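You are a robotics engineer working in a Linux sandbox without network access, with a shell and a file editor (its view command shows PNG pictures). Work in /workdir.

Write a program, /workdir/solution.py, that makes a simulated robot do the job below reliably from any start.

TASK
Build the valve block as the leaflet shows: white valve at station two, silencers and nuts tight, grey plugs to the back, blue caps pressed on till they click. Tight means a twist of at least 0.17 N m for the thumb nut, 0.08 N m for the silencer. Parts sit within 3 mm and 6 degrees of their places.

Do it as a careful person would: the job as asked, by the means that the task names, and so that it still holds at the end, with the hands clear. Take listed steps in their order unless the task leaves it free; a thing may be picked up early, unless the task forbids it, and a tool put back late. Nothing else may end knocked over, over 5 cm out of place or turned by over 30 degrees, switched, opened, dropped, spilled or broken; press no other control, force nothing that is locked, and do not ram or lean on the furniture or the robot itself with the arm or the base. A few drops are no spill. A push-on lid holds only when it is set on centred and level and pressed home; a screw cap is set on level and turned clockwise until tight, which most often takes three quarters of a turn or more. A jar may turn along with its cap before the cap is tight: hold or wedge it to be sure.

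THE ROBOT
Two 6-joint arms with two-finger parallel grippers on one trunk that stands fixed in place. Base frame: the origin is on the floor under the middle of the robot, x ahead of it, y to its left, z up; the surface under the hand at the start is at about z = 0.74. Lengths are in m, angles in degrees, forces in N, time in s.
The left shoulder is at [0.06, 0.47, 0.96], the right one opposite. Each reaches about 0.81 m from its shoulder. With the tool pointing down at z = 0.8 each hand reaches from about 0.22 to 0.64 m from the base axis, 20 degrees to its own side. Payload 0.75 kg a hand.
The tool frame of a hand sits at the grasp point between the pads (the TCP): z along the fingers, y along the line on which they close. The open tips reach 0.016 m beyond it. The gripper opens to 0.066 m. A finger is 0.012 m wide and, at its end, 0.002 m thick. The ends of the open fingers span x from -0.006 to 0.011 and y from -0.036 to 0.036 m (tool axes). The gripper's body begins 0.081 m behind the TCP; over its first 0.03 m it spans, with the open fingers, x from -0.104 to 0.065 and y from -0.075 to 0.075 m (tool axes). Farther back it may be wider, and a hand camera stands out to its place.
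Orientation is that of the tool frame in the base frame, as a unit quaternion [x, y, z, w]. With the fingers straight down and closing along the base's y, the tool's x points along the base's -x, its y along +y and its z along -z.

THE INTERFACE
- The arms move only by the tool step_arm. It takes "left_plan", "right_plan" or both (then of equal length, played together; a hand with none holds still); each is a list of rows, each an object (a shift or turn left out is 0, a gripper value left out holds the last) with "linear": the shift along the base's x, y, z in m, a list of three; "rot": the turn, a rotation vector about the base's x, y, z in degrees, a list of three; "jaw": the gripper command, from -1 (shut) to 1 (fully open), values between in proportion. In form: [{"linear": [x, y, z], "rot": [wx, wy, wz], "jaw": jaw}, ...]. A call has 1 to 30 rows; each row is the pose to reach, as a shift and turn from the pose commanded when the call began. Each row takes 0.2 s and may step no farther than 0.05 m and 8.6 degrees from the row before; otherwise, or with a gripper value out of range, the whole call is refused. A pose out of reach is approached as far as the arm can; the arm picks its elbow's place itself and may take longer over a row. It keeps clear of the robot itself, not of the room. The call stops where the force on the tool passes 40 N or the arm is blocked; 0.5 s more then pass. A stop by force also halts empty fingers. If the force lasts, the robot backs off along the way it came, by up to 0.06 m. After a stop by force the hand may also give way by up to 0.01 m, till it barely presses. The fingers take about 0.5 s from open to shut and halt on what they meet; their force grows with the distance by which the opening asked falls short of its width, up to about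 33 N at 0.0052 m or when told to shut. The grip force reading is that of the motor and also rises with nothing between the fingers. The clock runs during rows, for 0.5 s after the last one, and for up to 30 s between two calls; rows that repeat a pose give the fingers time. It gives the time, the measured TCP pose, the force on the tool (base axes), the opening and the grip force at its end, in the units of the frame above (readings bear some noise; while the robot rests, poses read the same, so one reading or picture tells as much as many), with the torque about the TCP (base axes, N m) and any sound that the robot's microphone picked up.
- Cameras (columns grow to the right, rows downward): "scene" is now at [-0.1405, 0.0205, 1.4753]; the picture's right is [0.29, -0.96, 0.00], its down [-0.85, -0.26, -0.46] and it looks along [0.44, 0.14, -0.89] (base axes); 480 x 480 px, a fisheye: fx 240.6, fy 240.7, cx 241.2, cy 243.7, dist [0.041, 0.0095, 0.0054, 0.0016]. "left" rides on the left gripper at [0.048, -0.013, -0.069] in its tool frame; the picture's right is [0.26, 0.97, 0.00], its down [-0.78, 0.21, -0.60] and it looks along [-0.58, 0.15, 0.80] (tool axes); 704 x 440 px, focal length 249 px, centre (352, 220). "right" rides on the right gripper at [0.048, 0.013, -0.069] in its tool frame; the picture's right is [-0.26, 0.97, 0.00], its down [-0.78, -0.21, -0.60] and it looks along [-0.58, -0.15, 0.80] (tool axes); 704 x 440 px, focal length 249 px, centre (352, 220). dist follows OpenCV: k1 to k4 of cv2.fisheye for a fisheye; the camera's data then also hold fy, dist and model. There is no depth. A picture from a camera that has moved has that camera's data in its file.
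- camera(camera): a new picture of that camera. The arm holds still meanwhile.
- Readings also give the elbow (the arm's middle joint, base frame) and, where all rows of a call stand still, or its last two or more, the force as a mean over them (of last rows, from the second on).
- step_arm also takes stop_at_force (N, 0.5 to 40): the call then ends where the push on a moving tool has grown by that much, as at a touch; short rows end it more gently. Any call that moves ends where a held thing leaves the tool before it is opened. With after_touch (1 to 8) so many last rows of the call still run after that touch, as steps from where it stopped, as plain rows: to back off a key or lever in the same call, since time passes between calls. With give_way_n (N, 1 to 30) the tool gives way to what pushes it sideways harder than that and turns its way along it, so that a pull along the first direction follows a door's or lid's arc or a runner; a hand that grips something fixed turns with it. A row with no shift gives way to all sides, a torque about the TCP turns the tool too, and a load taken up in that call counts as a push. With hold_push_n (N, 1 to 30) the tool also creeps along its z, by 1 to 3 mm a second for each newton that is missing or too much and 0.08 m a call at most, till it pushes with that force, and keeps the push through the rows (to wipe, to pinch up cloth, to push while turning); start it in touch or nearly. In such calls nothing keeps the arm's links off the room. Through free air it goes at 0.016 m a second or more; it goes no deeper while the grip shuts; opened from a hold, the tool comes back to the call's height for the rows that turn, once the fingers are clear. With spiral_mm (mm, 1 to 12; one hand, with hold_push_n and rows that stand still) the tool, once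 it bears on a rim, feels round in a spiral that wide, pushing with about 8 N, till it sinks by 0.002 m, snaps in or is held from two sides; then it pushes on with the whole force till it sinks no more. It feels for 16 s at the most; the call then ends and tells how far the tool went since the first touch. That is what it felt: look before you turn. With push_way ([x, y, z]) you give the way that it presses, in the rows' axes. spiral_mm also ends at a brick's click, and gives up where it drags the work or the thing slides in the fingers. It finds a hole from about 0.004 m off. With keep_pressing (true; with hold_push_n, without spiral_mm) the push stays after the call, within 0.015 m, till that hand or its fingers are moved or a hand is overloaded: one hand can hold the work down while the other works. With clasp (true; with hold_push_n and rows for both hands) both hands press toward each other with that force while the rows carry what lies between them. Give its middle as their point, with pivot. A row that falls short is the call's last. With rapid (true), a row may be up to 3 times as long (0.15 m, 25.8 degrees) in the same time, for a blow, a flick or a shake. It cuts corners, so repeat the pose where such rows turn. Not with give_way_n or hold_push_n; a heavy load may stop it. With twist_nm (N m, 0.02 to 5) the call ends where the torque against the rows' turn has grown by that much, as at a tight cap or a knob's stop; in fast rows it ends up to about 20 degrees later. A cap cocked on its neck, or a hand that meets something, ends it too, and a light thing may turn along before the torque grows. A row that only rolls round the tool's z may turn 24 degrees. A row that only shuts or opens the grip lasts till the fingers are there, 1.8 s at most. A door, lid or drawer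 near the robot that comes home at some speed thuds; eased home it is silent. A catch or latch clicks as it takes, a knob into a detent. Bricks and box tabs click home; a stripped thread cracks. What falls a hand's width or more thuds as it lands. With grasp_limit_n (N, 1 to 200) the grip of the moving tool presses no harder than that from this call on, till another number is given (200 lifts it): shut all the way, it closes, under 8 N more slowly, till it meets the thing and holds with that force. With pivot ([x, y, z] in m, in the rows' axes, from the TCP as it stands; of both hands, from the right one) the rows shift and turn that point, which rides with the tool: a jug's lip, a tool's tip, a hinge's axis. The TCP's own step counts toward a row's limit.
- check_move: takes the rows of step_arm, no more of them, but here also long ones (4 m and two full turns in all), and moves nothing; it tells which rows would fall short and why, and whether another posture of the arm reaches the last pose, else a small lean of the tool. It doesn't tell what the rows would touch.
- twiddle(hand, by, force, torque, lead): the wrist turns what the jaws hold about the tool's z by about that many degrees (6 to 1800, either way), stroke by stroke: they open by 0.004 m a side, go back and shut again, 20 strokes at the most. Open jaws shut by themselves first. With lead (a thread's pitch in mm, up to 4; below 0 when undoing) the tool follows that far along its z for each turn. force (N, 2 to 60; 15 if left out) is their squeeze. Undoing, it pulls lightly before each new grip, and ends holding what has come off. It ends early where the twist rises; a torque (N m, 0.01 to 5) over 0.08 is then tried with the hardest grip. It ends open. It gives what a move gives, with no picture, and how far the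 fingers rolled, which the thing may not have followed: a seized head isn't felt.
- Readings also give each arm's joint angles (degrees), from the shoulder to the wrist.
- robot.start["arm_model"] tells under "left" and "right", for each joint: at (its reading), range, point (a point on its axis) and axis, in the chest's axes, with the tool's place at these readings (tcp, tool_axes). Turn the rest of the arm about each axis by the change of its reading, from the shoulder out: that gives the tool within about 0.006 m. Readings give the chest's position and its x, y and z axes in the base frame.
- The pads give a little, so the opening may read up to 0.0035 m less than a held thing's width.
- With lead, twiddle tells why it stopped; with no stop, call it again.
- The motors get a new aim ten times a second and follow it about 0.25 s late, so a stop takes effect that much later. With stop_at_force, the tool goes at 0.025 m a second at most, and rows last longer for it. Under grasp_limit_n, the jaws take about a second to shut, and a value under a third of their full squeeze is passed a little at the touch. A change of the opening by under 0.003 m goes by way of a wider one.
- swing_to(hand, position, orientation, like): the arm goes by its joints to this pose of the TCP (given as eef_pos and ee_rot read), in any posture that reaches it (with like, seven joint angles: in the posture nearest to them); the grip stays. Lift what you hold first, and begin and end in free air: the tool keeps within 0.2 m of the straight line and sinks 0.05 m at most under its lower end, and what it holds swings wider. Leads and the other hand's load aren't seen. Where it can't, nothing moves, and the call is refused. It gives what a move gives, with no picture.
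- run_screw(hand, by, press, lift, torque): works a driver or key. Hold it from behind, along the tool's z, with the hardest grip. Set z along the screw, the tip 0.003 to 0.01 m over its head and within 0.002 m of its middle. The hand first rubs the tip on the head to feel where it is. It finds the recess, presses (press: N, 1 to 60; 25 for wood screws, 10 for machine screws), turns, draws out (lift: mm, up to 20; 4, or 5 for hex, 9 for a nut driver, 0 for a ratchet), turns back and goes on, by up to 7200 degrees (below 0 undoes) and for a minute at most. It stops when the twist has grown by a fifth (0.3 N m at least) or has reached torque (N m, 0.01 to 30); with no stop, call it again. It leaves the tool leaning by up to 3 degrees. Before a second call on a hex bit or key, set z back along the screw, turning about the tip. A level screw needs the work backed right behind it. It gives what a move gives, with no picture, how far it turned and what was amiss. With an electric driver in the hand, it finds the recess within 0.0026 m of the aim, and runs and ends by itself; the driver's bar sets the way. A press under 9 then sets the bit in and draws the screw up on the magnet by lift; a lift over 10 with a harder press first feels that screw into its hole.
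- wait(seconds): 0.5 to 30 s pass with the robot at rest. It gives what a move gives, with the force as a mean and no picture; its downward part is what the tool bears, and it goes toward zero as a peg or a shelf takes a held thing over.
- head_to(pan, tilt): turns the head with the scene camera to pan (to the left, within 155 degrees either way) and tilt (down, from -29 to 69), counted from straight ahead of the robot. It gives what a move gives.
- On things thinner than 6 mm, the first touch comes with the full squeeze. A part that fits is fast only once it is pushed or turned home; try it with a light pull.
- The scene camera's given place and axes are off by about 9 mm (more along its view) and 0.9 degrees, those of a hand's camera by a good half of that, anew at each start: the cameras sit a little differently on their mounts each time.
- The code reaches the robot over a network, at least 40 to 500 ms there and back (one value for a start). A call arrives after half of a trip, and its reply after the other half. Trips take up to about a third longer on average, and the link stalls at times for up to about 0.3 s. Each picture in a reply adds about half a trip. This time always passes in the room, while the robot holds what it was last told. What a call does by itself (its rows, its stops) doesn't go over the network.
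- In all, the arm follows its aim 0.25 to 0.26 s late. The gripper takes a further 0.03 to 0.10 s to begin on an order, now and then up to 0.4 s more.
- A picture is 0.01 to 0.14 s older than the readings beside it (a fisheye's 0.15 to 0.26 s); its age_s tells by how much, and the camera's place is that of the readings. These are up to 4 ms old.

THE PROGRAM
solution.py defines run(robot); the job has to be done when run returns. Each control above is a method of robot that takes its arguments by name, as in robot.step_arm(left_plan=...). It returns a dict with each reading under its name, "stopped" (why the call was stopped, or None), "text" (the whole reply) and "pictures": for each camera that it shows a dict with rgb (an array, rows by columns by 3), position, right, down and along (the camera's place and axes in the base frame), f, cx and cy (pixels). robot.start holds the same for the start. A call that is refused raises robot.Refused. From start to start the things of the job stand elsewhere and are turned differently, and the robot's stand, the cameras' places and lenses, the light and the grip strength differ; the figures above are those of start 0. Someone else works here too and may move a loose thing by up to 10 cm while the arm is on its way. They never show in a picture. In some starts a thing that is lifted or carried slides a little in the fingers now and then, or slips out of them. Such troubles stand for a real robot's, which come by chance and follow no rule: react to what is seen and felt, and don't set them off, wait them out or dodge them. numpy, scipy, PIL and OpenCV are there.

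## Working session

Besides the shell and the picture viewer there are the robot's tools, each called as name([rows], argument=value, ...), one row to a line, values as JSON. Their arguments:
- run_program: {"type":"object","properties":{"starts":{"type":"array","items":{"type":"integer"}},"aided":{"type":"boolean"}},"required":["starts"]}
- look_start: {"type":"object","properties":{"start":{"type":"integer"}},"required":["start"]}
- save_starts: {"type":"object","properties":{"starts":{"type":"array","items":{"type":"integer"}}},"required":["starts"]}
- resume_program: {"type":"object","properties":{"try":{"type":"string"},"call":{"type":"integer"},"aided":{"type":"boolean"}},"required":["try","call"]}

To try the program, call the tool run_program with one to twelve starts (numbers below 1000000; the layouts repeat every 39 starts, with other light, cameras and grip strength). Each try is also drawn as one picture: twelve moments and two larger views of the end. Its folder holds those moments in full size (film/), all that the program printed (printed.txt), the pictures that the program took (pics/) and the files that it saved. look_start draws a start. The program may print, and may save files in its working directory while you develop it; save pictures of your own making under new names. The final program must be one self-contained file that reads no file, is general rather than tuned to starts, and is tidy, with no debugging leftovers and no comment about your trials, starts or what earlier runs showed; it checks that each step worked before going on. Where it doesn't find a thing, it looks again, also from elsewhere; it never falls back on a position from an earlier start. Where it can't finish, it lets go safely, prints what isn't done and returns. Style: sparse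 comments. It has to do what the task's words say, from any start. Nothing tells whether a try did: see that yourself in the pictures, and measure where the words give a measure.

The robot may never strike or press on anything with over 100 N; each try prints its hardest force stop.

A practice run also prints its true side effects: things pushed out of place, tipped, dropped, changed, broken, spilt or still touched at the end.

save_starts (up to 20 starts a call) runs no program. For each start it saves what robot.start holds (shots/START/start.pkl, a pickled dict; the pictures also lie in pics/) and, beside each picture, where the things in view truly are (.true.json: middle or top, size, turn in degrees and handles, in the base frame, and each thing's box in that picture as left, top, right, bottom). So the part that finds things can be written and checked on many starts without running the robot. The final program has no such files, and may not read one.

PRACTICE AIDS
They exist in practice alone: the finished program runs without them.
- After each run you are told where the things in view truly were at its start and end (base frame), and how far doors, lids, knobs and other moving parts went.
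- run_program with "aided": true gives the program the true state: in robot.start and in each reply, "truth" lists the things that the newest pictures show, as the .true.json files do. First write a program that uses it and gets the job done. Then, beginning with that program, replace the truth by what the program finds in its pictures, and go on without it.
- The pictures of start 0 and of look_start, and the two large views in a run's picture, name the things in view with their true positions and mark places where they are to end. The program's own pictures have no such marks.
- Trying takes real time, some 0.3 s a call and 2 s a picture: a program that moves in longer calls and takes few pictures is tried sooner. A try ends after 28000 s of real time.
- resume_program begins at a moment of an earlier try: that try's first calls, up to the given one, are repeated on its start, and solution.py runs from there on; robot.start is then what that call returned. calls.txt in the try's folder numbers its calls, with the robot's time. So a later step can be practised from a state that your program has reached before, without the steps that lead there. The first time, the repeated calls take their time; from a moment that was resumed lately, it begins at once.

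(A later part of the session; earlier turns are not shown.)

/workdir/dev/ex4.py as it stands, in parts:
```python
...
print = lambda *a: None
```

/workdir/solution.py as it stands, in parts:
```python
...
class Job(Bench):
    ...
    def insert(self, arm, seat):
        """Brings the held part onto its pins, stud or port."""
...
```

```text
start 145: the program crashed; ended at 29 s after 12 calls; force stops 0; side effects: none; picture: runs/047_start145/film.png
truly, at the start (base frame, m): valve manifold middle [0.48, 0.032, 0.785], turned -89.0 degrees; seal plate middle [0.567, -0.306, 0.757], turned -107.0 degrees; clamp bar middle [0.5, -0.285, 0.76], turned -107.0 degrees; solenoid valve middle [0.395, 0.315, 0.772], turned -168.0 degrees; valve coil middle [0.569, 0.028, 0.754], turned -1.0 degrees; solenoid valve middle [0.567, 0.219, 0.772], turned -94.0 degrees; valve coil middle [0.537, 0.271, 0.754], turned 8.0 degrees; solenoid valve middle [0.651, 0.342, 0.772], turned -114.0 degrees; valve coil middle [0.454, 0.253, 0.754], turned 90.0 degrees; solenoid valve middle [0.605, 0.516, 0.772], turned 102.0 degrees; valve coil middle [0.562, 0.368, 0.754], turned -22.0 degrees; coil cap middle [0.374, 0.167, 0.746], turned -91.0 degrees; coil cap middle [0.311, 0.058, 0.746], turned 89.0 degrees; coil cap middle [0.376, 0.04, 0.746], turned -96.0 degrees; coil cap middle [0.376, 0.093, 0.746], turned 21.0 degrees; thumb nut middle [0.278, 0.006, 0.747], turned -155.0 degrees
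truly, at the end (base frame, m): valve manifold middle [0.48, 0.032, 0.785], turned -89.0 degrees; seal plate middle [0.567, -0.306, 0.757], turned -107.0 degrees; clamp bar middle [0.5, -0.285, 0.76], turned -107.0 degrees; solenoid valve middle [0.395, 0.315, 0.772], turned -168.0 degrees; valve coil middle [0.569, 0.028, 0.754], turned -1.0 degrees; solenoid valve middle [0.567, 0.219, 0.772], turned -94.0 degrees; valve coil middle [0.537, 0.271, 0.754], turned 8.0 degrees; solenoid valve middle [0.651, 0.342, 0.772], turned -114.0 degrees; valve coil middle [0.454, 0.253, 0.754], turned 90.0 degrees; solenoid valve middle [0.605, 0.516, 0.772], turned 102.0 degrees; valve coil middle [0.562, 0.368, 0.754], turned -22.0 degrees; coil cap middle [0.376, 0.04, 0.746], turned -96.0 degrees; thumb nut middle [0.342, -0.052, 0.747], turned -115.0 degrees; silencer middle [0.348, -0.323, 0.759], turned -64.0 degrees; silencer holder middle [0.4, -0.225, 0.747], turned -90.0 degrees; leaflet middle [0.785, -0.033, 0.873], turned -87.0 degrees
Traceback (most recent call last):
  File "solution.py", line 2201, in run
    main(JOB)
    ~~~~^^^^^
  File "solution.py", line 2228, in main
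    if not RESUME: job.survey(); job.site = job.best_site()
                   ~~~~~~~~~~^^
  File "solution.py", line 1465, in survey
    self.calibrate(views, pictures)
    ~~~~~~~~~~~~~~^^^^^^^^^^^^^^^^^
  File "solution.py", line 2096, in <lambda>
    g = getattr(cls, name); setattr(cls, name, lambda *a, **k: f(lambda: g(*a, **k), *a, **k))
                                                               ~^^^^^^^^^^^^^^^^^^^^^^^^^^^^^
  File "solution.py", line 2117, in _
    r = go(); log('CAL', r, s.belief.errors(ps[0].arm.hand)[:6].round(1)); return r
              ~~~^^^^^^^^^^^^^^^^^^^^^^^^^^^^^^^^^^^^^^^^^^^^^^^^^^^^^^^^
  File "solution.py", line 2043, in log
    print('#%d' % REC.n, *[round(float(x), 2) if isinstance(x, (float, np.floating)) else x for x in a], file=OUT, flush=True)
    ~~~~~^^^^^^^^^^^^^^^^^^^^^^^^^^^^^^^^^^^^^^^^^^^^^^^^^^^^^^^^^^^^^^^^^^^^^^^^^^^^^^^^^^^^^^^^^^^^^^^^^^^^^^^^^^^^^^^^^^^^^
TypeError: <lambda>() got an unexpected keyword argument 'file'

During handling of the above exception, another exception occurred:

Traceback (most recent call last):
  File "solution.py", line 2203, in run
    log(traceback.format_exc()); print(traceback.format_exc()[-500:])
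    ~~~^^^^^^^^^^^^^^^^^^^^^^^^
  File "solution.py", line 2043, in log
    print('#%d' % REC.n, *[round(float(x), 2) if isinstance(x, (float, np.floating)) else x for x in a], file=OUT, flush=True)
    ~~~~~^^^^^^^^^^^^^^^^^^^^^^^^^^^^^^^^^^^^^^^^^^^^^^^^^^^^^^^^^^^^^^^^^^^^^^^^^^^^^^^^^^^^^^^^^^^^^^^^^^^^^^^^^^^^^^^^^^^^^
TypeError: <lambda>() got an unexpected keyword argument 'file'

start 150: the program crashed; ended at 29 s after 12 calls; force stops 0; side effects: none; picture: runs/047_start150/film.png
truly, at the start (base frame, m): valve manifold middle [0.485, 0.07, 0.785], turned -90.0 degrees; seal plate middle [0.555, -0.261, 0.757], turned -88.0 degrees; clamp bar middle [0.485, -0.264, 0.76], turned -88.0 degrees; solenoid valve middle [0.666, 0.262, 0.772], turned 130.0 degrees; valve coil middle [0.444, 0.362, 0.754], turned -89.0 degrees; solenoid valve middle [0.586, 0.171, 0.772], turned -107.0 degrees; valve coil middle [0.346, 0.192, 0.754], turned 150.0 degrees; solenoid valve middle [0.566, 0.331, 0.772], turned 169.0 degrees; valve coil middle [0.297, 0.323, 0.754], turned 113.0 degrees; solenoid valve middle [0.694, 0.407, 0.772], turned -149.0 degrees; valve coil middle [0.577, 0.248, 0.754], turned -76.0 degrees; coil cap middle [0.361, 0.279, 0.746], turned -39.0 degrees; coil cap middle [0.297, 0.111, 0.746], turned -80.0 degrees; coil cap middle [0.395, 0.107, 0.746], turned 104.0 degrees; coil cap middle [0.335, 0.03, 0.746], turned -15.0 degrees; thumb nut middle [0.385, -0.036, 0.747], turned 76.0 degrees
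truly, at the end (base frame, m): valve manifold middle [0.485, 0.07, 0.785], turned -90.0 degrees; seal plate middle [0.555, -0.261, 0.757], turned -88.0 degrees; clamp bar middle [0.485, -0.264, 0.76], turned -88.0 degrees; solenoid valve middle [0.666, 0.262, 0.772], turned 130.0 degrees; valve coil middle [0.444, 0.362, 0.754], turned -89.0 degrees; solenoid valve middle [0.586, 0.171, 0.772], turned -107.0 degrees; valve coil middle [0.346, 0.192, 0.754], turned 150.0 degrees; solenoid valve middle [0.566, 0.331, 0.772], turned 169.0 degrees; valve coil middle [0.297, 0.323, 0.754], turned 113.0 degrees; valve coil middle [0.577, 0.248, 0.754], turned -76.0 degrees; coil cap middle [0.395, 0.107, 0.746], turned 104.0 degrees; thumb nut middle [0.385, -0.036, 0.747], turned 76.0 degrees; silencer middle [0.328, -0.153, 0.759], turned -120.0 degrees; silencer middle [0.401, -0.284, 0.759], turned 15.0 degrees; silencer holder middle [0.4, -0.175, 0.747], turned -90.0 degrees; leaflet middle [0.768, 0.007, 0.873], turned -89.0 degrees
Traceback (most recent call last):
  File "solution.py", line 2201, in run
    main(JOB)
    ~~~~^^^^^
  File "solution.py", line 2228, in main
    if not RESUME: job.survey(); job.site = job.best_site()
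                   ~~~~~~~~~~^^
  File "solution.py", line 1465, in survey
    self.calibrate(views, pictures)
    ~~~~~~~~~~~~~~^^^^^^^^^^^^^^^^^
  File "solution.py", line 2096, in <lambda>
    g = getattr(cls, name); setattr(cls, name, lambda *a, **k: f(lambda: g(*a, **k), *a, **k))
                                                               ~^^^^^^^^^^^^^^^^^^^^^^^^^^^^^
  File "solution.py", line 2117, in _
    r = go(); log('CAL', r, s.belief.errors(ps[0].arm.hand)[:6].round(1)); return r
              ~~~^^^^^^^^^^^^^^^^^^^^^^^^^^^^^^^^^^^^^^^^^^^^^^^^^^^^^^^^
  File "solution.py", line 2043, in log
    print('#%d' % REC.n, *[round(float(x), 2) if isinstance(x, (float, np.floating)) else x for x in a], file=OUT, flush=True)
    ~~~~~^^^^^^^^^^^^^^^^^^^^^^^^^^^^^^^^^^^^^^^^^^^^^^^^^^^^^^^^^^^^^^^^^^^^^^^^^^^^^^^^^^^^^^^^^^^^^^^^^^^^^^^^^^^^^^^^^^^^^
TypeError: <lambda>() got an unexpected keyword argument 'file'

During handling of the above exception, another exception occurred:

Traceback (most recent call last):
  File "solution.py", line 2203, in run
    log(traceback.format_exc()); print(traceback.format_exc()[-500:])
    ~~~^^^^^^^^^^^^^^^^^^^^^^^^
  File "solution.py", line 2043, in log
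    print('#%d' % REC.n, *[round(float(x), 2) if isinstance(x, (float, np.floating)) else x for x in a], file=OUT, flush=True)
    ~~~~~^^^^^^^^^^^^^^^^^^^^^^^^^^^^^^^^^^^^^^^^^^^^^^^^^^^^^^^^^^^^^^^^^^^^^^^^^^^^^^^^^^^^^^^^^^^^^^^^^^^^^^^^^^^^^^^^^^^^^
TypeError: <lambda>() got an unexpected keyword argument 'file'

start 141: the program crashed; ended at 29 s after 12 calls; force stops 0; side effects: none; picture: runs/047_start141/film.png
truly, at the start (base frame, m): valve manifold middle [0.488, -0.034, 0.785], turned -67.0 degrees; seal plate middle [0.528, -0.363, 0.757], turned -104.0 degrees; clamp bar middle [0.46, -0.347, 0.76], turned -104.0 degrees; solenoid valve middle [0.672, 0.249, 0.772], turned 64.0 degrees; valve coil middle [0.307, 0.156, 0.754], turned 130.0 degrees; solenoid valve middle [0.487, 0.23, 0.772], turned 0.0 degrees; valve coil middle [0.422, 0.19, 0.754], turned 24.0 degrees; solenoid valve middle [0.488, 0.312, 0.772], turned -114.0 degrees; valve coil middle [0.278, -0.017, 0.754], turned -11.0 degrees; solenoid valve middle [0.459, 0.394, 0.772], turned 114.0 degrees; valve coil middle [0.364, 0.256, 0.754], turned 76.0 degrees; coil cap middle [0.324, 0.044, 0.746], turned -4.0 degrees; coil cap middle [0.353, 0.114, 0.746], turned 85.0 degrees; coil cap middle [0.321, -0.059, 0.746], turned -120.0 degrees; thumb nut middle [0.34, 0.001, 0.747], turned -89.0 degrees; silencer middle [0.301, -0.137, 0.759], turned -72.0 degrees
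truly, at the end (base frame, m): valve manifold middle [0.488, -0.034, 0.785], turned -67.0 degrees; seal plate middle [0.528, -0.363, 0.757], turned -104.0 degrees; clamp bar middle [0.46, -0.347, 0.76], turned -104.0 degrees; valve coil middle [0.307, 0.156, 0.754], turned 130.0 degrees; solenoid valve middle [0.487, 0.23, 0.772], turned 0.0 degrees; valve coil middle [0.422, 0.19, 0.754], turned 24.0 degrees; solenoid valve middle [0.488, 0.312, 0.772], turned -114.0 degrees; valve coil middle [0.278, -0.017, 0.754], turned -11.0 degrees; solenoid valve middle [0.459, 0.394, 0.772], turned 114.0 degrees; valve coil middle [0.364, 0.256, 0.754], turned 76.0 degrees; coil cap middle [0.321, -0.059, 0.746], turned -120.0 degrees; silencer middle [0.301, -0.137, 0.759], turned -72.0 degrees; silencer middle [0.392, -0.309, 0.759], turned -166.0 degrees; leaflet middle [0.722, -0.112, 0.873], turned -88.0 degrees; silencer holder middle [0.35, -0.275, 0.747], turned -90.0 degrees; ribbed rest middle [0.504, -0.357, 0.747], turned -104.0 degrees
Traceback (most recent call last):
  File "solution.py", line 2201, in run
    main(JOB)
    ~~~~^^^^^
  File "solution.py", line 2228, in main
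    if not RESUME: job.survey(); job.site = job.best_site()
                   ~~~~~~~~~~^^
  File "solution.py", line 1465, in survey
    self.calibrate(views, pictures)
    ~~~~~~~~~~~~~~^^^^^^^^^^^^^^^^^
  File "solution.py", line 2096, in <lambda>
    g = getattr(cls, name); setattr(cls, name, lambda *a, **k: f(lambda: g(*a, **k), *a, **k))
                                                               ~^^^^^^^^^^^^^^^^^^^^^^^^^^^^^
  File "solution.py", line 2117, in _
    r = go(); log('CAL', r, s.belief.errors(ps[0].arm.hand)[:6].round(1)); return r
              ~~~^^^^^^^^^^^^^^^^^^^^^^^^^^^^^^^^^^^^^^^^^^^^^^^^^^^^^^^^
  File "solution.py", line 2043, in log
    print('#%d' % REC.n, *[round(float(x), 2) if isinstance(x, (float, np.floating)) else x for x in a], file=OUT, flush=True)
    ~~~~~^^^^^^^^^^^^^^^^^^^^^^^^^^^^^^^^^^^^^^^^^^^^^^^^^^^^^^^^^^^^^^^^^^^^^^^^^^^^^^^^^^^^^^^^^^^^^^^^^^^^^^^^^^^^^^^^^^^^^
TypeError: <lambda>() got an unexpected keyword argument 'file'

During handling of the above exception, another exception occurred:

Traceback (most recent call last):
  File "solution.py", line 2203, in run
    log(traceback.format_exc()); print(traceback.format_exc()[-500:])
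    ~~~^^^^^^^^^^^^^^^^^^^^^^^^
  File "solution.py", line 2043, in log
    print('#%d' % REC.n, *[round(float(x), 2) if isinstance(x, (float, np.floating)) else x for x in a], file=OUT, flush=True)
    ~~~~~^^^^^^^^^^^^^^^^^^^^^^^^^^^^^^^^^^^^^^^^^^^^^^^^^^^^^^^^^^^^^^^^^^^^^^^^^^^^^^^^^^^^^^^^^^^^^^^^^^^^^^^^^^^^^^^^^^^^^
TypeError: <lambda>() got an unexpected keyword argument 'file'
```

```bash
cd /workdir/dev && cat ex4.py && cat ex5.py && cat mk.sh && cat harness.py
```

```text
DROP = dict(rng=None, fresh=False)
@hook(Job, 'pick')
def _(go, s, arm, t, g):
    r = go(); DROP['fresh'] = r; return r
@hook(Bench, 'travel')
def _(go, s, arm, T):
    rng = DROP['rng']
    fresh, DROP['fresh'] = DROP['fresh'], False
    if not (fresh and arm.held and rng.random() < 0.3 / (1 + 3 * DROP.get(len(s.steps_left()), 0))): return go()
    DROP[len(s.steps_left())] = DROP.get(len(s.steps_left()), 0) + 1
    for other in s.arms:
        if other is not arm: s.park(other)
    aims = arm.aims_for(s.route(arm, arm.joints(T))); rows = [arm.aim]
    for aim in aims: rows += list(np.linspace(rows[-1], aim, rows_between(arm.hand, rows[-1], aim) + 1)[1:])
    rows = (rows[1:] + rows[-1:] * 4)[:rng.integers(2, len(rows) + 4)]
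    if len(rows) > 30: play({arm: rows[:-20]}); rows = rows[-20:]
    plan = arm.rows(rows); plan[-2]['jaw'] = float(min(1, 2 * (arm.width + 7) / OPEN - 1))
    arm.note(REC.step_arm(**{arm.hand + '_plan': plan})); arm.aim = rows[-1]; arm.jaws(0)
    log('DROP', arm.held.kind, arm.tool()[:3, 3].round()); checkpoint('drop')
    raise Trouble('dropped')
def main(job):
    DROP['rng'] = np.random.default_rng(int(abs(job.arms[0].mount[0, 3]) * 1e6))
    if not RESUME: job.survey(); job.site = job.best_site()
    try:
        while job.steps_left(): job.fill_seat()
        checkpoint('end')
        log('DOUBTFUL', [t.kind for t in job.doubtful(job.mounted())])
    except Trouble: pass
    job.finish()
print = lambda *a: None
def main(job):
    job.recover(); job.fill_seat(); job.finish()
#!/bin/bash
# mk.sh experiment.py [run call]
cd /workdir; cat src/[a-z]_*.py dev/harness.py dev/$1 > solution.py
if [ -n "$2" ]; then echo "RESUME=('$2',$3)" >> solution.py; else echo "RESUME=None" >> solution.py; fi
python -c "import ast;ast.parse(open('solution.py').read())"


# ======== dev harness
import pickle, time, os, sys, traceback
cv2.setNumThreads(1)
np.set_printoptions(linewidth=220, suppress=True, precision=2)
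OUT = open('out.txt', 'w')
def log(*a):
    print('#%d' % REC.n, *[round(float(x), 2) if isinstance(x, (float, np.floating)) else x for x in a], file=OUT, flush=True)
class Rec:
    def __init__(s, robot):
        s.said = '', 0; s._r = robot; s.start = robot.start; s.Refused = robot.Refused; s.n = 0; s.log = []; s.truth = robot.start.get('truth'); s.last = robot.start
    def __getattr__(s, name):
        if name.startswith('__'): raise AttributeError(name)
        def f(**k):
            r = getattr(s._r, name)(**k); s.n += 1
            if r.get('truth') and name == 'camera': s.truth = r['truth']
            if 'clock' in r: s.last = r
            s.log.append(dict(n=s.n, name=name, k=k, r={a: b for a, b in r.items() if a != 'pictures'}))
            ex = [l for l in r['text'].split('\n') if l and not l.startswith(('left_', 'right_', 'chest', 'head', 'clock', 'left joints', 'right joints', 'taken', 'stops so far'))]
            if ex and 'torque grew' not in ex[0] and (ex[0][:22] != s.said[0] or s.n > s.said[1] + 12): s.said = ex[0][:22], s.n; log('   >>', name, [e.replace('; the commanded pose is now the measured one', '').replace(', approached as far as the arm can', '') for e in ex])
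            return r
        return f
def truth_pose(t):
    T = pose([t['centre'][0] * 1000, t['centre'][1] * 1000, t['foot_top_z'][0] * 1000]) @ rz(t['yaw'])
    return T @ tr(y={'valve coil': -5.5}.get(t['name'], 0))
NAMES = {'manifold': 'valve manifold', 'seal': 'seal plate', 'bar': 'clamp bar', 'valve': 'solenoid valve', 'white valve': 'solenoid valve', 'coil': 'valve coil', 'cap': 'coil cap', 'nut': 'thumb nut', 'silencer': 'silencer', 'rest': 'ribbed rest', 'holder': 'silencer holder', 'leaflet': 'leaflet'}
def truths():
    t = REC.truth or []
    return t['things'] if isinstance(t, dict) else t
def true_near(kind, T):
    c = [t for t in truths() if NAMES[kind] == t['name']]
    return min(c, key=lambda t: norm((truth_pose(t) - T)[:3, 3])) if c else None
def rel_truth(kind, T):
    t, m = true_near(kind, T), true_near('manifold', T)
    if not t or not m: return None
    R = inv(truth_pose(m)) @ truth_pose(t)
    return np.r_[R[:3, 3], yaw_of(R), t['tilt']].round(1)
PICS = []
Thing.handled=0
_look = Arm.look
def look(self):
    p = _look(self); p.n = REC.n
    p.rec = dict(n=REC.n, hand=self.hand, q=self.q, width=self.width, camera=p.camera, tool=self.tool(), mount=self.mount, fits=[], truth=truths(),
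                 things=[(t.kind, t.T, t.seat is not None, t is self.held) for t in JOB.things]); PICS.append(p.rec)
    return p
Arm.look = look
_upd = Belief.update
def upd(self, view, hand, fit, floor):
    d = twist_of(inv(view(self.x)) @ fit.T)
    if abs(d).max() > 2.5 and JOB.table_points is not None: log('manifold', hand, 'q', fit.quality, 'seen', int(fit.seen), d)
    _upd(self, view, hand, fit, floor)
Belief.update = upd
MOVES = []
_play = play
def play(plans, **o):
    before = {a: (a.q, a.aim) for a in plans}; r = _play(plans, **o)
    for a in plans: MOVES.append(dict(n=REC.n, hand=a.hand, q0=before[a][0], aim0=before[a][1], aims=np.array(plans[a]), q=a.q, held=a.held and a.held.kind, stopped=r, force=a.force, torque=a.torque))
    return r
def hook(cls, name):
    def deco(f):
        g = getattr(cls, name); setattr(cls, name, lambda *a, **k: f(lambda: g(*a, **k), *a, **k))
    return deco
def P6(T): return np.r_[T[:3, 3], yaw_of(T), tilt_of(T)].round(1)
def mark(p, kind, T, q=1): p.rec['fits'].append((kind, None, inv(p.camera) @ T, q, 0))
QS = []
@hook(Picture, 'fit')
def _(go, *a, **k):
    f = go(); QS.append(f.quality); return f
Trouble.__init__ = lambda s, m: (log('TROUBLE', m), Exception.__init__(s, m))[1]
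@hook(Bench, 'see_manifold')
def _(go, s, p, *a):
    QS.clear(); r = go(); mark(p, 'manifold', s.manifold.T)
    if not r and s.table_points is not None: log('  no manifold', max(QS))
    return r
@hook(Bench, 'gather')
def _(go, s, found, least):
    old = list(s.things); go()
    for t in s.others(*old):
        if t.score < 0.45 or s.table_points is not None: log('  found', t.kind, t.score, P6(t.T).round())
@hook(Bench, 'calibrate')
def _(go, s, ps, e):
    r = go(); log('CAL', r, s.belief.errors(ps[0].arm.hand)[:6].round(1)); return r
@hook(Bench, 'locate')
def _(go, s, p, t):
    T = t.T; QS.clear(); mark(p, t.kind, T, 0); r = go(); mark(p, t.kind, t.T); log('  locate', r, max(QS), twist_of(inv(T) @ t.T).round(1)); return r
@hook(Bench, 'see_held')
def _(go, s, p):
    a = p.arm; G = a.grip; QS.clear(); mark(p, a.held.kind, a.tool() @ G, 0)
    try: go()
    finally:
        d = twist_of(tr(*-PAD) @ a.grip @ inv(G) @ tr(*PAD)).round(1); mark(p, a.held.kind, a.tool() @ a.grip)
        if abs(d).max() > 1 or max(QS) < .5: log('  held', max(QS), d)
@hook(Bench, 'off_seat')
def _(go, s, p, t):
    QS.clear(); r = go(); log('  SITS', t.kind, max(QS), r if r is None else P6(r), 'truth', rel_truth(t.kind, t.T)); mark(p, t.kind, t.T if r is None else t.T @ r); return r
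@hook(Job, 'next_move')
def _(go, s, *a, **k):
    m = go()
    if m is None: return log('  no way', a[0][0].kind)
    A = m.thing.T @ m.grip.T; B = (m.place if m.seat is None else s.manifold.T @ m.seat) @ m.grip.T
    log('MOVE', m.thing.kind, m.arm.hand, 'w', m.grip.width, P6(m.thing.T).round(), 'lean', round(180 - tilt_of(A)), '->', P6(m.place).round() if m.seat is None else 'seat %s' % m.seat[0, 3], 'lean', round(180 - tilt_of(B)), m.arm.joints(B).round()); return m
@hook(Job, 'pick')
def _(go, s, arm, t, g):
    r = go(); log('  picked', r, QS[-1], 'w', arm.width, twist_of(tr(*-PAD) @ arm.grip @ g.T @ tr(*PAD)).round(1) if r else ''); return r
@hook(Job, 'aim_at_seat')
def _(go, s, arm, seat, **k):
    r = go(); T = arm.tool() @ arm.grip; tt = rel_truth(arm.held.kind, T); S = np.r_[seat[:3, 3], 0, 0]
    log('  at', P6(inv(s.manifold.T) @ T) - S, 'truth', None if tt is None else tt - S, 'F', arm.force.round()); return r
@hook(Arm, 'home_in')
def _(go, s, T, point, *a):
    n = REC.n; m = s.miss(T, point); go()
    if REC.n - n > 6: log('  home', REC.n - n, m.round(1), s.miss(T, point).round(1))
@hook(Arm, 'roll')
def _(go, s, to, **k):
    r = go()
    if k and k.get("step", 23) > 5 and r: log("  roll", k, round(s.q[5]), s.torque[2], s.width, r[-75:-45])
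    return r
@hook(Job, 'drag')
def _(go, s, stud, by):
    T = s.manifold.T; log('DRAG', stud, by.round()); go(); log('  dragged', (apply(s.manifold.T, (*stud, 0)) - apply(T, (*stud, 0))).round(), P6(s.manifold.T))
@hook(Job, 'best_site')
def _(go, s):
    r = go(); log('SITE', P6(s.manifold.T), *(() if r is None else ('->', P6(r), [t.kind for t in s.in_lane(r)]))); return r
@hook(Job, 'tighten')
def _(go, s, arm, t):
    n = REC.n; r = go(); log('  TIGHT', r, [float(m['torque'][2]) for m in MOVES if m['n'] > n and len(m['aims']) == 1 and abs(m['aims'][0][5] - m['aim0'][5] - 4) < 1e-6]); return r
@hook(Job, 'take_hold')
def _(go, s, arm, t, h, roll):
    r = go()
    if not r: log('  bad hold', h, arm.width)
    return r
@hook(Job, 'fill_seat')
def _(go, s, *a):
    checkpoint(); go()
def freeze(o, memo):
    if id(o) in memo: return memo[id(o)]
    if o is REC: return ('@', 'REC')
    if isinstance(o, Shape):
        for n, x in SHAPES.items():
            if x is o: return ('@', 'SHAPES[%r]' % n)
    if isinstance(o, list): return [freeze(x, memo) for x in o]
    if isinstance(o, tuple): return ('#', type(o).__name__, [freeze(x, memo) for x in o])
    if isinstance(o, dict): return {k: freeze(x, memo) for k, x in o.items()}
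    if type(o).__module__ == Job.__module__ and hasattr(o, '__dict__'):
        d = memo[id(o)] = {'@class': type(o).__name__}; d.update({k: freeze(x, memo) for k, x in o.__dict__.items()}); return d
    return o
def thaw(o, memo):
    if id(o) in memo: return memo[id(o)]
    if isinstance(o, tuple):
        if o[0] == '@': return eval(o[1])
        x = [thaw(x, memo) for x in o[2]]; return tuple(x) if o[1] == 'tuple' else globals()[o[1]](*x)
    if isinstance(o, list): return [thaw(x, memo) for x in o]
    if isinstance(o, dict):
        if '@class' not in o: return {k: thaw(x, memo) for k, x in o.items()}
        c = globals()[o['@class']]; r = memo[id(o)] = c.__new__(c); r.__dict__.update({k: thaw(x, memo) for k, x in o.items() if k != '@class'}); return r
    return o
def checkpoint(tag=''):
    os.makedirs('ck', exist_ok=True); pickle.dump(freeze(JOB, {}), open('ck/%d.pkl' % REC.n, 'wb')); log('CK', tag, int(REC.last['clock']), 'cpu', int(time.process_time()), 'mb', __import__('resource').getrusage(0).ru_maxrss // 1024)
def run(robot):
    global REC, JOB
    REC = Rec(robot)
    try:
        if RESUME:
            REC.n = RESUME[1]; JOB = thaw(pickle.load(open('/workdir/runs/%s/ck/%d.pkl' % RESUME, 'rb')), {})
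        else: JOB = Job(REC)
        main(JOB)
    except Exception:
        log(traceback.format_exc()); print(traceback.format_exc()[-500:])
    finally:
        pickle.dump(dict(log=REC.log, pics=PICS, moves=MOVES), open('log.pkl', 'wb'))
```

```bash
cd /workdir/src && wc -l *.py && cat j_job.py k_run.py
```

```text
   110 a_geom.py
   140 b_shape.py
    44 c_kin.py
   157 d_parts.py
   209 e_vision.py
   229 f_find.py
   280 g_arm.py
   124 h_plan.py
   278 i_bench.py
   453 j_job.py
    10 k_run.py
  2034 total


# ---------------------------------------------------------------- the job

PROBES = ((0, 0), (0, 0), (0, 0), (1.5, 0), (-1.5, 0), (0, 1.2), (0, -1.2))
BAR_PROBES = ((0, 0), (0, 0), (1.6, 0), (-1.6, 0), (3.2, 0), (-3.2, 0))


def first(moves):
    return next(filter(None, moves), None)


class Job(Bench):
    site = None

    def steps_left(self):
        return [(kind, seat) for kind, seat in STEPS if all(norm((t.seat - seat)[:3, 3]) > 1 for t in self.mounted())]

    def places(self, kind, rests, relief):
        """Poses in which a part could be set down on free parts of the table or the rest."""
        points, spots = self.table_points, []
        room = relief.room(points) - min(SHAPES[kind].radius, 30)
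        left, right = (np.maximum(520, norm(points - SHOULDER[hand], axis=1)) for hand in HANDS)
        both = np.maximum(left, right)
        for far, count, least, apart, worth in ((both, 5, 16, 70, 4), (both, 9, 4, 40, 2), (left, 11, 16, 70, 4), (right, 13, 16, 70, 4)):
            for k in np.argsort(far - worth * np.minimum(room, 45)):
                if len(spots) < count and room[k] > least and all(norm(points[k] - spot) > apart for spot in spots):
                    spots.append(points[k])
        poses = [tr(*spot) @ rz(a) @ rest for spot in spots for a in range(0, 360, 30) for rest in rests]
        ribs = [tr(*t.T[:2, 3], TABLE + 15) @ rz(yaw_of(t.T) + a) @ tr(y=y) for t in self.things
                for a in (0, 180) for y in (-28, 28) if t.kind == "rest" and kind in LONG]
        return [T for level, lot in ((TABLE, poses), (TABLE + 20, ribs)) for T in lot
                if relief.over(apply(T, SHAPES[kind].edges[:, :3]) * [1, 1, 0], 4) >= -level]

    def next_move(self, things, seat, lane=(), spare_grips=()):
        """The first move on the cheapest way to bring one of the things to the seat, or out of the lane."""
        kind, arms = things[0].kind, self.arms
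        staying = self.others(*things) if len(things) == 1 else self.things
        grips, relief, later = [*grips_for(kind), *spare_grips], Relief(staying), Relief(staying, lane)
        picks = np.array([grip_costs(arms, grips, t.T, Relief(self.others(t)), 12) for t in things])
        seats, ends = seat_costs(arms, kind, self.manifold.T, seat, relief)
        ends = np.pad(ends, ((0, 0), (0, 0), (0, len(spare_grips))), constant_values=np.inf)
        goals, handling = [(None, T) for T in seats], HANDLING * (1 + max(t.handled for t in things) ** 2 / 2)
        if lane or (picks.min(0) + ends.min(0)).min() > handling and picks.min() < np.inf:
            rests = KINDS[kind].rests if max(tilt_of(t.T) for t in things) > 45 else KINDS[kind].rests[:1]
            places = self.places(kind, rests, later)
            puts = np.min([[grip_costs(arms, grips, tr(z=fall) @ T, relief, 12) + fall for T in places]
                           for fall in ((0, 11, 24) if kind == "seal" else [0])], axis=0).reshape(-1, 2, len(grips))
            again = np.array([grip_costs(arms, grips, tr(x=6) @ T, later, 16) for T in places]).reshape(puts.shape)
            onward = direct = np.minimum(ends.min(0), 100) if lane else ends.min(0)
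            for _ in range(3):
                through = puts + handling + (np.maximum(again, puts) + onward).min((1, 2), keepdims=True)
                onward = np.minimum(direct, through.min(0, initial=np.inf))
            ends = np.vstack([ends + (np.inf if lane else 0), through])
            goals += [(T, None) for T in places]
        costs = picks[:, None] + ends
        thing, goal, arm, grip = np.unravel_index(costs.argmin(), costs.shape)
        return Move(things[thing], arms[arm], grips[grip], *goals[goal]) if costs.min() < np.inf else None

    def move_aside(self, thing, lane, site):
        seat = min((seat for kind, seat in STEPS if kind == thing.kind), key=lambda s: norm((site @ s - thing.T)[:2, 3]))
        return self.next_move([thing], inv(self.manifold.T) @ site @ seat, lane + block_before(thing.kind, site))

    def early_move(self):
        """A move that takes away a part which the growing block would shut in."""
        fixed, site = self.others(*self.loose()), self.manifold.T
        for thing in self.loose():
            now, later = (grip_costs(self.arms, grips_for(thing.kind), thing.T, Relief(fixed, block), 12).min()
                          for block in ([], block_before(thing.kind, site) + block_before(thing.kind, tr(8) @ site)))
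            if later > now + 100 and (move := self.move_aside(thing, [self.lane(site)], site)):
                return move
        return None

    def clearing_move(self, thing, seat):
        """A move that takes away one of the parts without which the thing could be brought to the seat."""
        everything, in_way = self.things, []
        others = sorted(self.loose(), key=lambda t: -norm(t.middle() - thing.middle()))[:-1]
        self.things = self.others(*others)
        wanted = self.next_move([thing], seat)
        for other in others if wanted else []:
            self.things.append(other)
            if move := self.next_move([thing], seat):
                wanted = move
            else:
                in_way.append(self.things.pop())
        self.things = everything
        lane = [t.middle() + lattice((-45, 45), (-45, 45), [0]) for t in (thing, *in_way)]
        if in_way and wanted.seat is None:
            lane.append(apply(wanted.place, 1.2 * thing.shape.points))
        return first(self.move_aside(other, lane, self.manifold.T) for other in in_way)

    def pick(self, arm, thing, grip):
        """Returns False, with the hand empty, if the thing turns out to lie otherwise."""
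        relief, T = Relief(self.others(thing)), thing.T @ grip.T
        views = np.array([tr(z=up) @ T @ tr(z=-back) for up, back in ((10, 50), (30, 50), (60, 50), (50, 20), (40, 0))])
        if thing.kind == "bar":
            views = np.vstack([pose(108 * unit(T[:3, 0] * [1, 1, 0]) - 36 * T[:3, 0]) @ views, views])
        self.travel(arm, views[np.argmin(np.isinf(arm.strain(views) + relief.crowding(tr(z=-10) @ views, OPEN)))])
        arm.jaws(OPEN)
        if not self.locate(arm.look(), thing):
            return False
        openings = [min(OPEN, grip.width + play) for play in (24, 18, 12)]
        arm.jaws(min(openings, key=lambda width: relief.crowding((thing.T @ grip.T)[None], width)[0]))
        for _ in range(3):
            arm.home_in(tr(z=-2) @ over_table(thing.T @ grip.T, grip.width, 1.5), PAD, 1.3)
            cov = BAR_PLAY if thing.kind == "bar" else doubt(thing.shape, thing.T, spread(2, 2, 1, 1, 1, 1))
            fit = arm.look().fit(thing.shape, thing.T, cov, (8, 6, 4, 3, 2, 2), self.others(thing))
            if fit.quality < 0.33:
                arm.lift(40)
                return False
            thing.T = fit.T
            if norm(arm.miss(thing.T @ grip.T, PAD)[:3] / (1, 1, 1.5 + 2 * arm.fell_short)) < 2.2:
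                break
        if arm.force[2] > 10:
            arm.unload()
        arm.jaws(0)
        if abs(arm.width + 1 - grip.width) > 3.5:
            arm.jaws(openings[-1])
            arm.lift(40)
            return False
        pads = tr(*PAD)
        off = twist_of(inv(arm.tool() @ pads) @ thing.T @ grip.T @ pads) * [1, 0, 1, 0.5, 1, 0]
        arm.held, arm.grip, arm.source = thing, pads @ pose(off[:3], off[3:]) @ inv(grip.T @ pads), thing.T
        return True

    def let_go(self, arm, play):
        arm.unload()
        arm.jaws(arm.width + play)
        arm.held = None
        arm.lift(55)

    def put(self, arm, place):
        def lowest():
            return over_table(place @ inv(arm.grip), arm.width)

        thing, middle = arm.held, apply(place, arm.held.shape.middle)
        self.travel(arm, tr(z=22) @ lowest())
        with contextlib.suppress(Trouble):
            self.see_held(arm.look())
        point = apply(arm.grip, thing.shape.middle)
        arm.home_in(tr(z=6) @ lowest(), point, 4)
        arm.sink(pose(arm.miss(lowest(), point)[:3] * [-1, -1, 0]) @ lowest(), point, 8)
        miss = arm.miss(lowest(), point)
        if -miss[2] > 12:
            self.table_points = self.table_points[norm((self.table_points - middle)[:, :2], axis=1) > 30]
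            raise Trouble(f"the {thing.kind} doesn't come down on the table")
        thing.T = pose(miss[:3] * [-1, -1, 0]) @ yawed(middle, -miss[5]) @ place
        thing.handled += 1
        self.let_go(arm, 13)

    def set_down(self, arm):
        relief, grip = Relief(self.others(arm.held)), Grip(inv(arm.grip), arm.width, 0)
        places = self.places(arm.held.kind, KINDS[arm.held.kind].rests, relief)
        costs = [grip_costs([arm], [grip], T, relief, 12)[0, 0] + tilt_of(T) for T in places]
        back = 0 if arm.held.kind in LONG and arm.source[2, 3] < TABLE + 22 else 1e3
        self.put(arm, [arm.source, *places][np.argmin([back, *costs])])

    def aim_at_seat(self, arm, seat, close=False):
        """Looks at the held part and the manifold. Returns the tool's pose with the part on its seat."""
        picture = arm.look()
        self.see_held(picture)
        if not (self.follow(picture) or close):
            raise Trouble("the manifold isn't where it was")
        T = self.manifold.T @ seat
        if not KINDS[arm.held.kind].period:
            T = T @ rz(yaw_of(inv(T) @ arm.tool() @ arm.grip))
        return T @ inv(arm.grip)

    def depth_error(self, arm, seat):
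        """A part that has missed rests at a known height, which tells how far its distance was misjudged."""
        foot, eye = (arm.tool() @ arm.grip)[:3, 3], arm.camera()[:3, 3]
        off = foot[2] - (TABLE + seat[2, 3] + ENTRIES[arm.held.kind][0] - 0.5)
        return (foot - eye) / (foot - eye)[2] * off * (1.5 < abs(off) < 5)

    def insert(self, arm, seat):
        """Brings the held part onto its pins, stud or port."""
        kind = arm.held.kind
        lead_in, on = ENTRIES[kind]
        goal, error = self.manifold.T @ seat @ inv(arm.grip), 0
        for attempt, probe in enumerate(BAR_PROBES if kind == "bar" else PROBES):
            if kind in TWISTS:
                goal = goal @ rz(-160 - arm.joints(goal)[5])
            self.travel(arm, tr(z=lead_in + 16) @ goal)
            goal = self.aim_at_seat(arm, seat)
            if kind in TWISTS and (norm(arm.grip[:2, 3]) > 4 or tilt_of(DOWN @ arm.grip) > 7):
                raise Trouble(f"the {kind} sits askew in the fingers")
            aim = pose((goal[:3, :2] @ probe + error) * [1, 1, 0]) @ goal
            arm.home_in(tr(z=lead_in) @ aim, arm.grip[:3, 3], 0.9)
            arm.sink(aim, arm.grip[:3, 3], guided=(lead_in - 5) * (kind not in TWISTS))
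            miss = arm.miss(self.aim_at_seat(arm, seat, close=True), arm.grip[:3, 3])
            if -miss[2] < on and norm(miss[:2]) < 2 + arm.held.shape.radius / 20 and self.make_fast(arm):
                return
            error = self.depth_error(arm, seat) * (attempt % 2 == 1 and kind != "bar")
            arm.lift(lead_in + 10)
            if kind == "nut" and attempt and -miss[2] < 2 and norm(miss[:2]) < 2:
                arm.grip = arm.grip @ tr(z=14) @ rx(180)
                raise Trouble("the nut is upside down")
        raise Trouble(f"the {kind} doesn't go on")

    def make_fast(self, arm):
        """Presses a cap till it clicks, or starts a thread and tries it with a light pull."""
        if arm.held.kind == "cap":
            for push in (20, 26, 32):
                if arm.snapped:
                    break
                arm.ease(push)
            arm.ease(5)
            return arm.snapped
        if arm.held.kind in TWISTS:
            arm.ease(6)
            arm.roll(165, twist_nm=0.08)
            height = arm.tool()[2, 3]
            arm.lift(6)
            return -arm.force[2] > 8 + (arm.tool()[2, 3] - height) / 2
        return True

    def take_hold(self, arm, thing, height, roll):
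        """Grips a part on its thread anew, with the wrist rolled to that angle. Returns whether it holds."""
        width, point = PINCHES[thing.kind][0][1], PAD * [0.4, 1, 1]

        def aim():
            T = thing.T @ tr(z=height) @ DOWN @ tr(*-point)
            return T @ yawed(point, roll - arm.joints(T)[5])

        arm.ease()
        arm.jaws(width + 6)
        if arm.miss(aim(), point)[2] > 4:
            arm.lift(20)
        arm.roll(roll)
        self.follow(arm.look())
        miss = arm.miss(aim(), point)
        if norm(miss[:3] / (1, 1, 2.5)) > 1.3 or norm(miss[3:5]) > 1.5:
            arm.home_in(tr(z=-2.5) @ aim(), point, 0.8, thing.shape.points[:, 2].max() + 7 - height)
            arm.ease()
        arm.jaws(0)
        return abs(arm.width + 1.7 - width) < 2.7

    def tighten(self, arm, thing):
        """Runs a started thread down and turns it on in short steps. Returns whether it came tight."""
        height, twist = TWISTS[thing.kind]
        across = wrap(arm.joints(self.manifold.T @ pose(thing.seat[:3, 3]) @ DOWN)[5], 180)
        for _ in range(4):
            for _ in range(8):
                if self.take_hold(arm, thing, PINCHES[thing.kind][0][0][2, 3], -163) and arm.roll(165, twist_nm=0.07):
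                    break
            twists = []
            for _ in range(4):
                if self.take_hold(arm, thing, height, across - 14):
                    for _ in range(7):
                        arm.roll(arm.aim[5] + 4)
                        twists.append(arm.torque[2])
                        if sum(t >= twist for t in twists[-3:]) > 1:
                            return True
                    if np.mean(twists[-4:]) < 0.09:
                        break
        return False

    def sits_well(self, picture, thing):
        off = self.off_seat(picture, thing)
        return off is not None and norm(off[:3, 3]) < 2.7 and norm(turn_of(off)) < 4.5

    def secure(self, arm, seat):
        """Tightens the part on the seat if it has a thread, lets go of it and checks it."""
        thing, arm.held = arm.held, None
        thing.seat, done = seat, False
        self.place_assembly()
        try:
            tight = thing.kind in TWISTS and self.tighten(arm, thing)
            self.let_go(arm, 8)
            arm.jaws(OPEN)
            fast = tight or thing.kind == "cap" and arm.snapped
            views = itertools.chain([arm.look()], (self.view(thing.middle(), 170, turn, arm=arm) for turn in (0, 60, -60)))
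            done = any(self.follow(picture) and self.sits_well(picture, thing) or fast for picture in views)
        finally:
            thing.seat = seat if done else None
        if not done:
            raise Trouble(f"the {thing.kind} doesn't sit right")
        if thing.kind in TWISTS and not tight:
            print(f"Not sure that the {thing.kind} at {seat[0, 3]:.0f} mm is tight.")

    def carry_out(self, move):
        if move is None:
            raise Trouble("there is no way to handle a part")
        thing, arm, grip, place, seat = move
        if not self.pick(arm, thing, grip):
            return
        arm.snapped = False
        started = seat is not None and thing.kind in TWISTS and norm((thing.T - self.manifold.T @ seat)[:3, 3]) < 9
        if not (started and self.make_fast(arm)):
            if arm.lift(40) or arm.width < 5:
                raise Trouble(f"the {thing.kind} wasn't lifted")
            if seat is None:
                self.put(arm, place)
                return
            self.insert(arm, seat)
        self.secure(arm, seat)

    def advance(self):
        """Makes one move toward filling the next seat."""
        kind, seat = self.steps_left()[0]
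        if not self.loose(kind):
            self.find_missing()
        deck = apply(self.manifold.T, self.manifold.shape.points)
        things = [t for t in self.loose(kind) if gap(deck, t.middle()) < 0][:1] or self.loose(kind)
        if not things:
            raise Trouble(f"a {kind} wasn't found")
        move = (self.early_move() or self.next_move(things, seat) or first(self.clearing_move(t, seat) for t in things)
                or self.next_move(things, seat, spare_grips=rough_grips(kind)))
        if move is None:
            self.forget(things[0])
        self.carry_out(move)

    def lane(self, T):
        """The corners of the strip of table that the manifold sweeps on its way to T."""
        corners = lattice((-175, 175), (-75, 75), (0, 10))
        return np.vstack([apply(self.manifold.T, corners * [0.9, 0.6, 1]), apply(T, corners)])

    def in_lane(self, T, margin=0):
        planes = ConvexHull(self.lane(T)[:, :2]).equations
        return [t for t in self.others(self.manifold, *self.mounted())
                if (apply(t.T, t.shape.edges[:, :3])[:, :2] @ planes[:, :2].T + planes[:, 2] < margin).all(1).any()]

    def best_site(self):
        """A better place for the manifold, if it is worth the work and its posts are still free."""
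        picks = {kind: [grip_costs(self.arms, grips_for(kind), t.T) for t in sorted(self.loose(kind), key=lambda t: t.T[1, 3])]
                 for kind in PINCHES}

        def work(T):
            way = norm((T - self.manifold.T)[:2, 3])
            if way and any(t.kind not in PINCHES for t in self.in_lane(T, -5)):
                return np.inf
            clearing = sum(HANDLING * (3 if t.kind in LONG else 1) for t in self.in_lane(T))
            total = (way > 0) * (25 + way / 4 + clearing + max(0, 440 - T[0, 3]))
            for kind in PINCHES:
                seats = sorted((seat for k, seat in self.steps_left() if k == kind), key=lambda seat: (T @ seat)[1, 3])
                for pick, seat in zip(picks[kind], seats):
                    ends = seat_costs(self.arms, kind, tr(18 if way else 8) @ T, seat)[1].min(0)
                    total += min((pick + ends).min() - min(pick.min(), 1e3), ends.min() + (100 if kind == "seal" else 20), 1e3)
            return total

        here = self.manifold.T
        square = np.clip(wrap(-90 - yaw_of(here), 180), -15, 15)
        sites = [tr(-pull, side * pull) @ here @ rz(square * min(1, pull / 60)) for pull, side in lattice(range(30, 200, 20), (-0.3, 0, 0.3))]
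        best = min([here] + sites * len(self.loose("bar")), key=work)
        return None if best is here else best

    def drag(self, stud, by):
        """Draws one end of the manifold along by its post."""
        grips, T = pinches(tr(*stud, 52), range(0, 360, 15), 16, 0), self.manifold.T
        post = [c for c in self.manifold.shape.corners if norm(c[:, :2].mean(0) - stud) < 1]
        relief = Relief(self.others(self.manifold), [apply(T, c) for c in self.manifold.shape.corners if not any(c is p for p in post)])
        along = abs(np.array([(T @ grip.T)[:3, 1] for grip in grips]) @ unit(by))
        costs = grip_costs(self.arms, grips, T, relief, 18) + grip_costs(self.arms, grips, pose(by) @ T) / 3 + 60 * (1 - along)
        if costs.min() == np.inf:
            raise Trouble("the manifold is out of reach")
        k, n = np.unravel_index(costs.argmin(), costs.shape)
        arm, grip = self.arms[k], grips[n]
        self.travel(arm, tr(z=55) @ T @ grip.T)
        arm.jaws(40)
        if not self.see_manifold(arm.look()):
            raise Trouble("the manifold isn't where it was")
        arm.home_in(tr(z=-2) @ self.manifold.T @ grip.T, PAD, 2)
        arm.jaws(0)
        arm.ease()
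        start = arm.tool()
        arm.move([arm.joints(pose(s * (by + 14 * unit(by))) @ start) for s in np.r_[np.linspace(0.1, 1, 10), 1]])
        arm.ease()
        moved = self.manifold.T[:3, :3].T @ -arm.miss(start, PAD)[:3]
        arm.jaws(34)
        arm.lift(60)
        self.belief.put_manifold(self.manifold.T @ tr(moved[0], 0.63 * moved[1]) @ rz(0.23 * moved[1] * np.sign(stud[0])), 8, 3)
        self.place_assembly()
        self.find_manifold(arm)

    def bring_manifold(self):
        """Clears the way or makes one pull toward the site."""
        ways = [apply(inv(self.manifold.T) @ self.site, (*stud, 0)) - (*stud, 0) for stud in STUDS]
        stud, (x, y, _) = max(zip(STUDS, ways), key=lambda pair: abs(pair[1][1]))
        if abs(y) < 12:
            self.site = self.best_site()
        elif in_way := [t for t in self.in_lane(self.site) if t.kind in PINCHES]:
            self.carry_out(first(self.move_aside(thing, [self.lane(self.site)], self.site) for thing in in_way))
        else:
            y = np.clip(y * (0.8 if min(abs(way[1]) for way in ways) > 20 else 1), -65, 65)
            self.drag(stud, self.manifold.T[:3, :2] @ (np.clip(x, -0.5 * abs(y), 0.5 * abs(y)), y))

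    def recover(self):
        """Empties the hands and takes stock again."""
        for arm in self.arms:
            if arm.held and arm.width < 5:
                arm.held.T = arm.tool() @ arm.grip
                self.forget(arm.held)
                arm.held = None
            if arm.held:
                self.find_manifold(arm)
                self.set_down(arm)
            elif arm.width < 30:
                arm.jaws(arm.width + 8)
        self.find_manifold()
        if self.last_loss is not None:
            uncovered = [t for t in self.mounted() if "valve" in t.kind and self.steps_left()[0][0] in ("valve", "white valve", "bar")]
            for thing in self.doubtful(uncovered):
                self.things.remove(thing)
            self.find_missing()
        self.site = self.best_site()

    def fill_seat(self):
        """Works on the next seat, through some troubles, till it is filled."""
        left, upset, troubles = len(self.steps_left()), False, 0
        for _ in range(45):
            try:
                if upset:
                    self.recover()
                upset = False
                if self.site is None:
                    self.advance()
                else:
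                    self.bring_manifold()
                if len(self.steps_left()) < left:
                    return
            except (Trouble, self.robot.Refused) as trouble:
                print(f"Trouble: {trouble}.")
                upset, troubles = True, troubles + 1
                if troubles > 8:
                    break
        raise Trouble("too many attempts have failed")

    def doubtful(self, left):
        """Those of the mounted parts that no view shows in their places."""
        for arm, turn in itertools.product(self.arms, (0, 70, -70)):
            if left:
                picture = self.view(np.mean([t.middle() for t in left], axis=0), 190, turn, 15, arm)
                left = [t for t in left if not self.sits_well(picture, t)] if self.follow(picture) else left
        return left

    def build(self):
        self.survey()
        self.site = self.best_site()
        while self.steps_left():
            self.fill_seat()
        for thing in self.doubtful(self.mounted()):
            print(f"Not sure that the {thing.kind} at {thing.seat[0, 3]:.0f} mm sits right.")

    def finish(self):
        """Empties the hands and takes them clear."""
        for arm in self.arms:
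            with contextlib.suppress(Trouble, self.robot.Refused):
                if arm.held and arm.width > 5:
                    self.set_down(arm)
            with contextlib.suppress(Trouble, self.robot.Refused):
                if not arm.held:
                    arm.jaws(max(30, arm.width))
                self.park(arm)


def run(robot):
    job = Job(robot)
    try:
        job.build()
    except (Trouble, robot.Refused) as trouble:
        left = ", ".join(kind for kind, _ in job.steps_left()) or "the last check"
        print(f"Stopped: {trouble}. Not done: {left}.")
    job.finish()
```

```bash
cd /workdir/dev && sed -i '$ d' ex4.py && tail -3 ex4.py && ./mk.sh ex4.py && cd /tmp && timeout 100 python -c "
import sys; sys.path.insert(0,'/workdir')
import solution
print('ok', solution.RESUME)
"
```

```text
        log('DOUBTFUL', [t.kind for t in job.doubtful(job.mounted())])
    except Trouble: pass
    job.finish()
ok None
```

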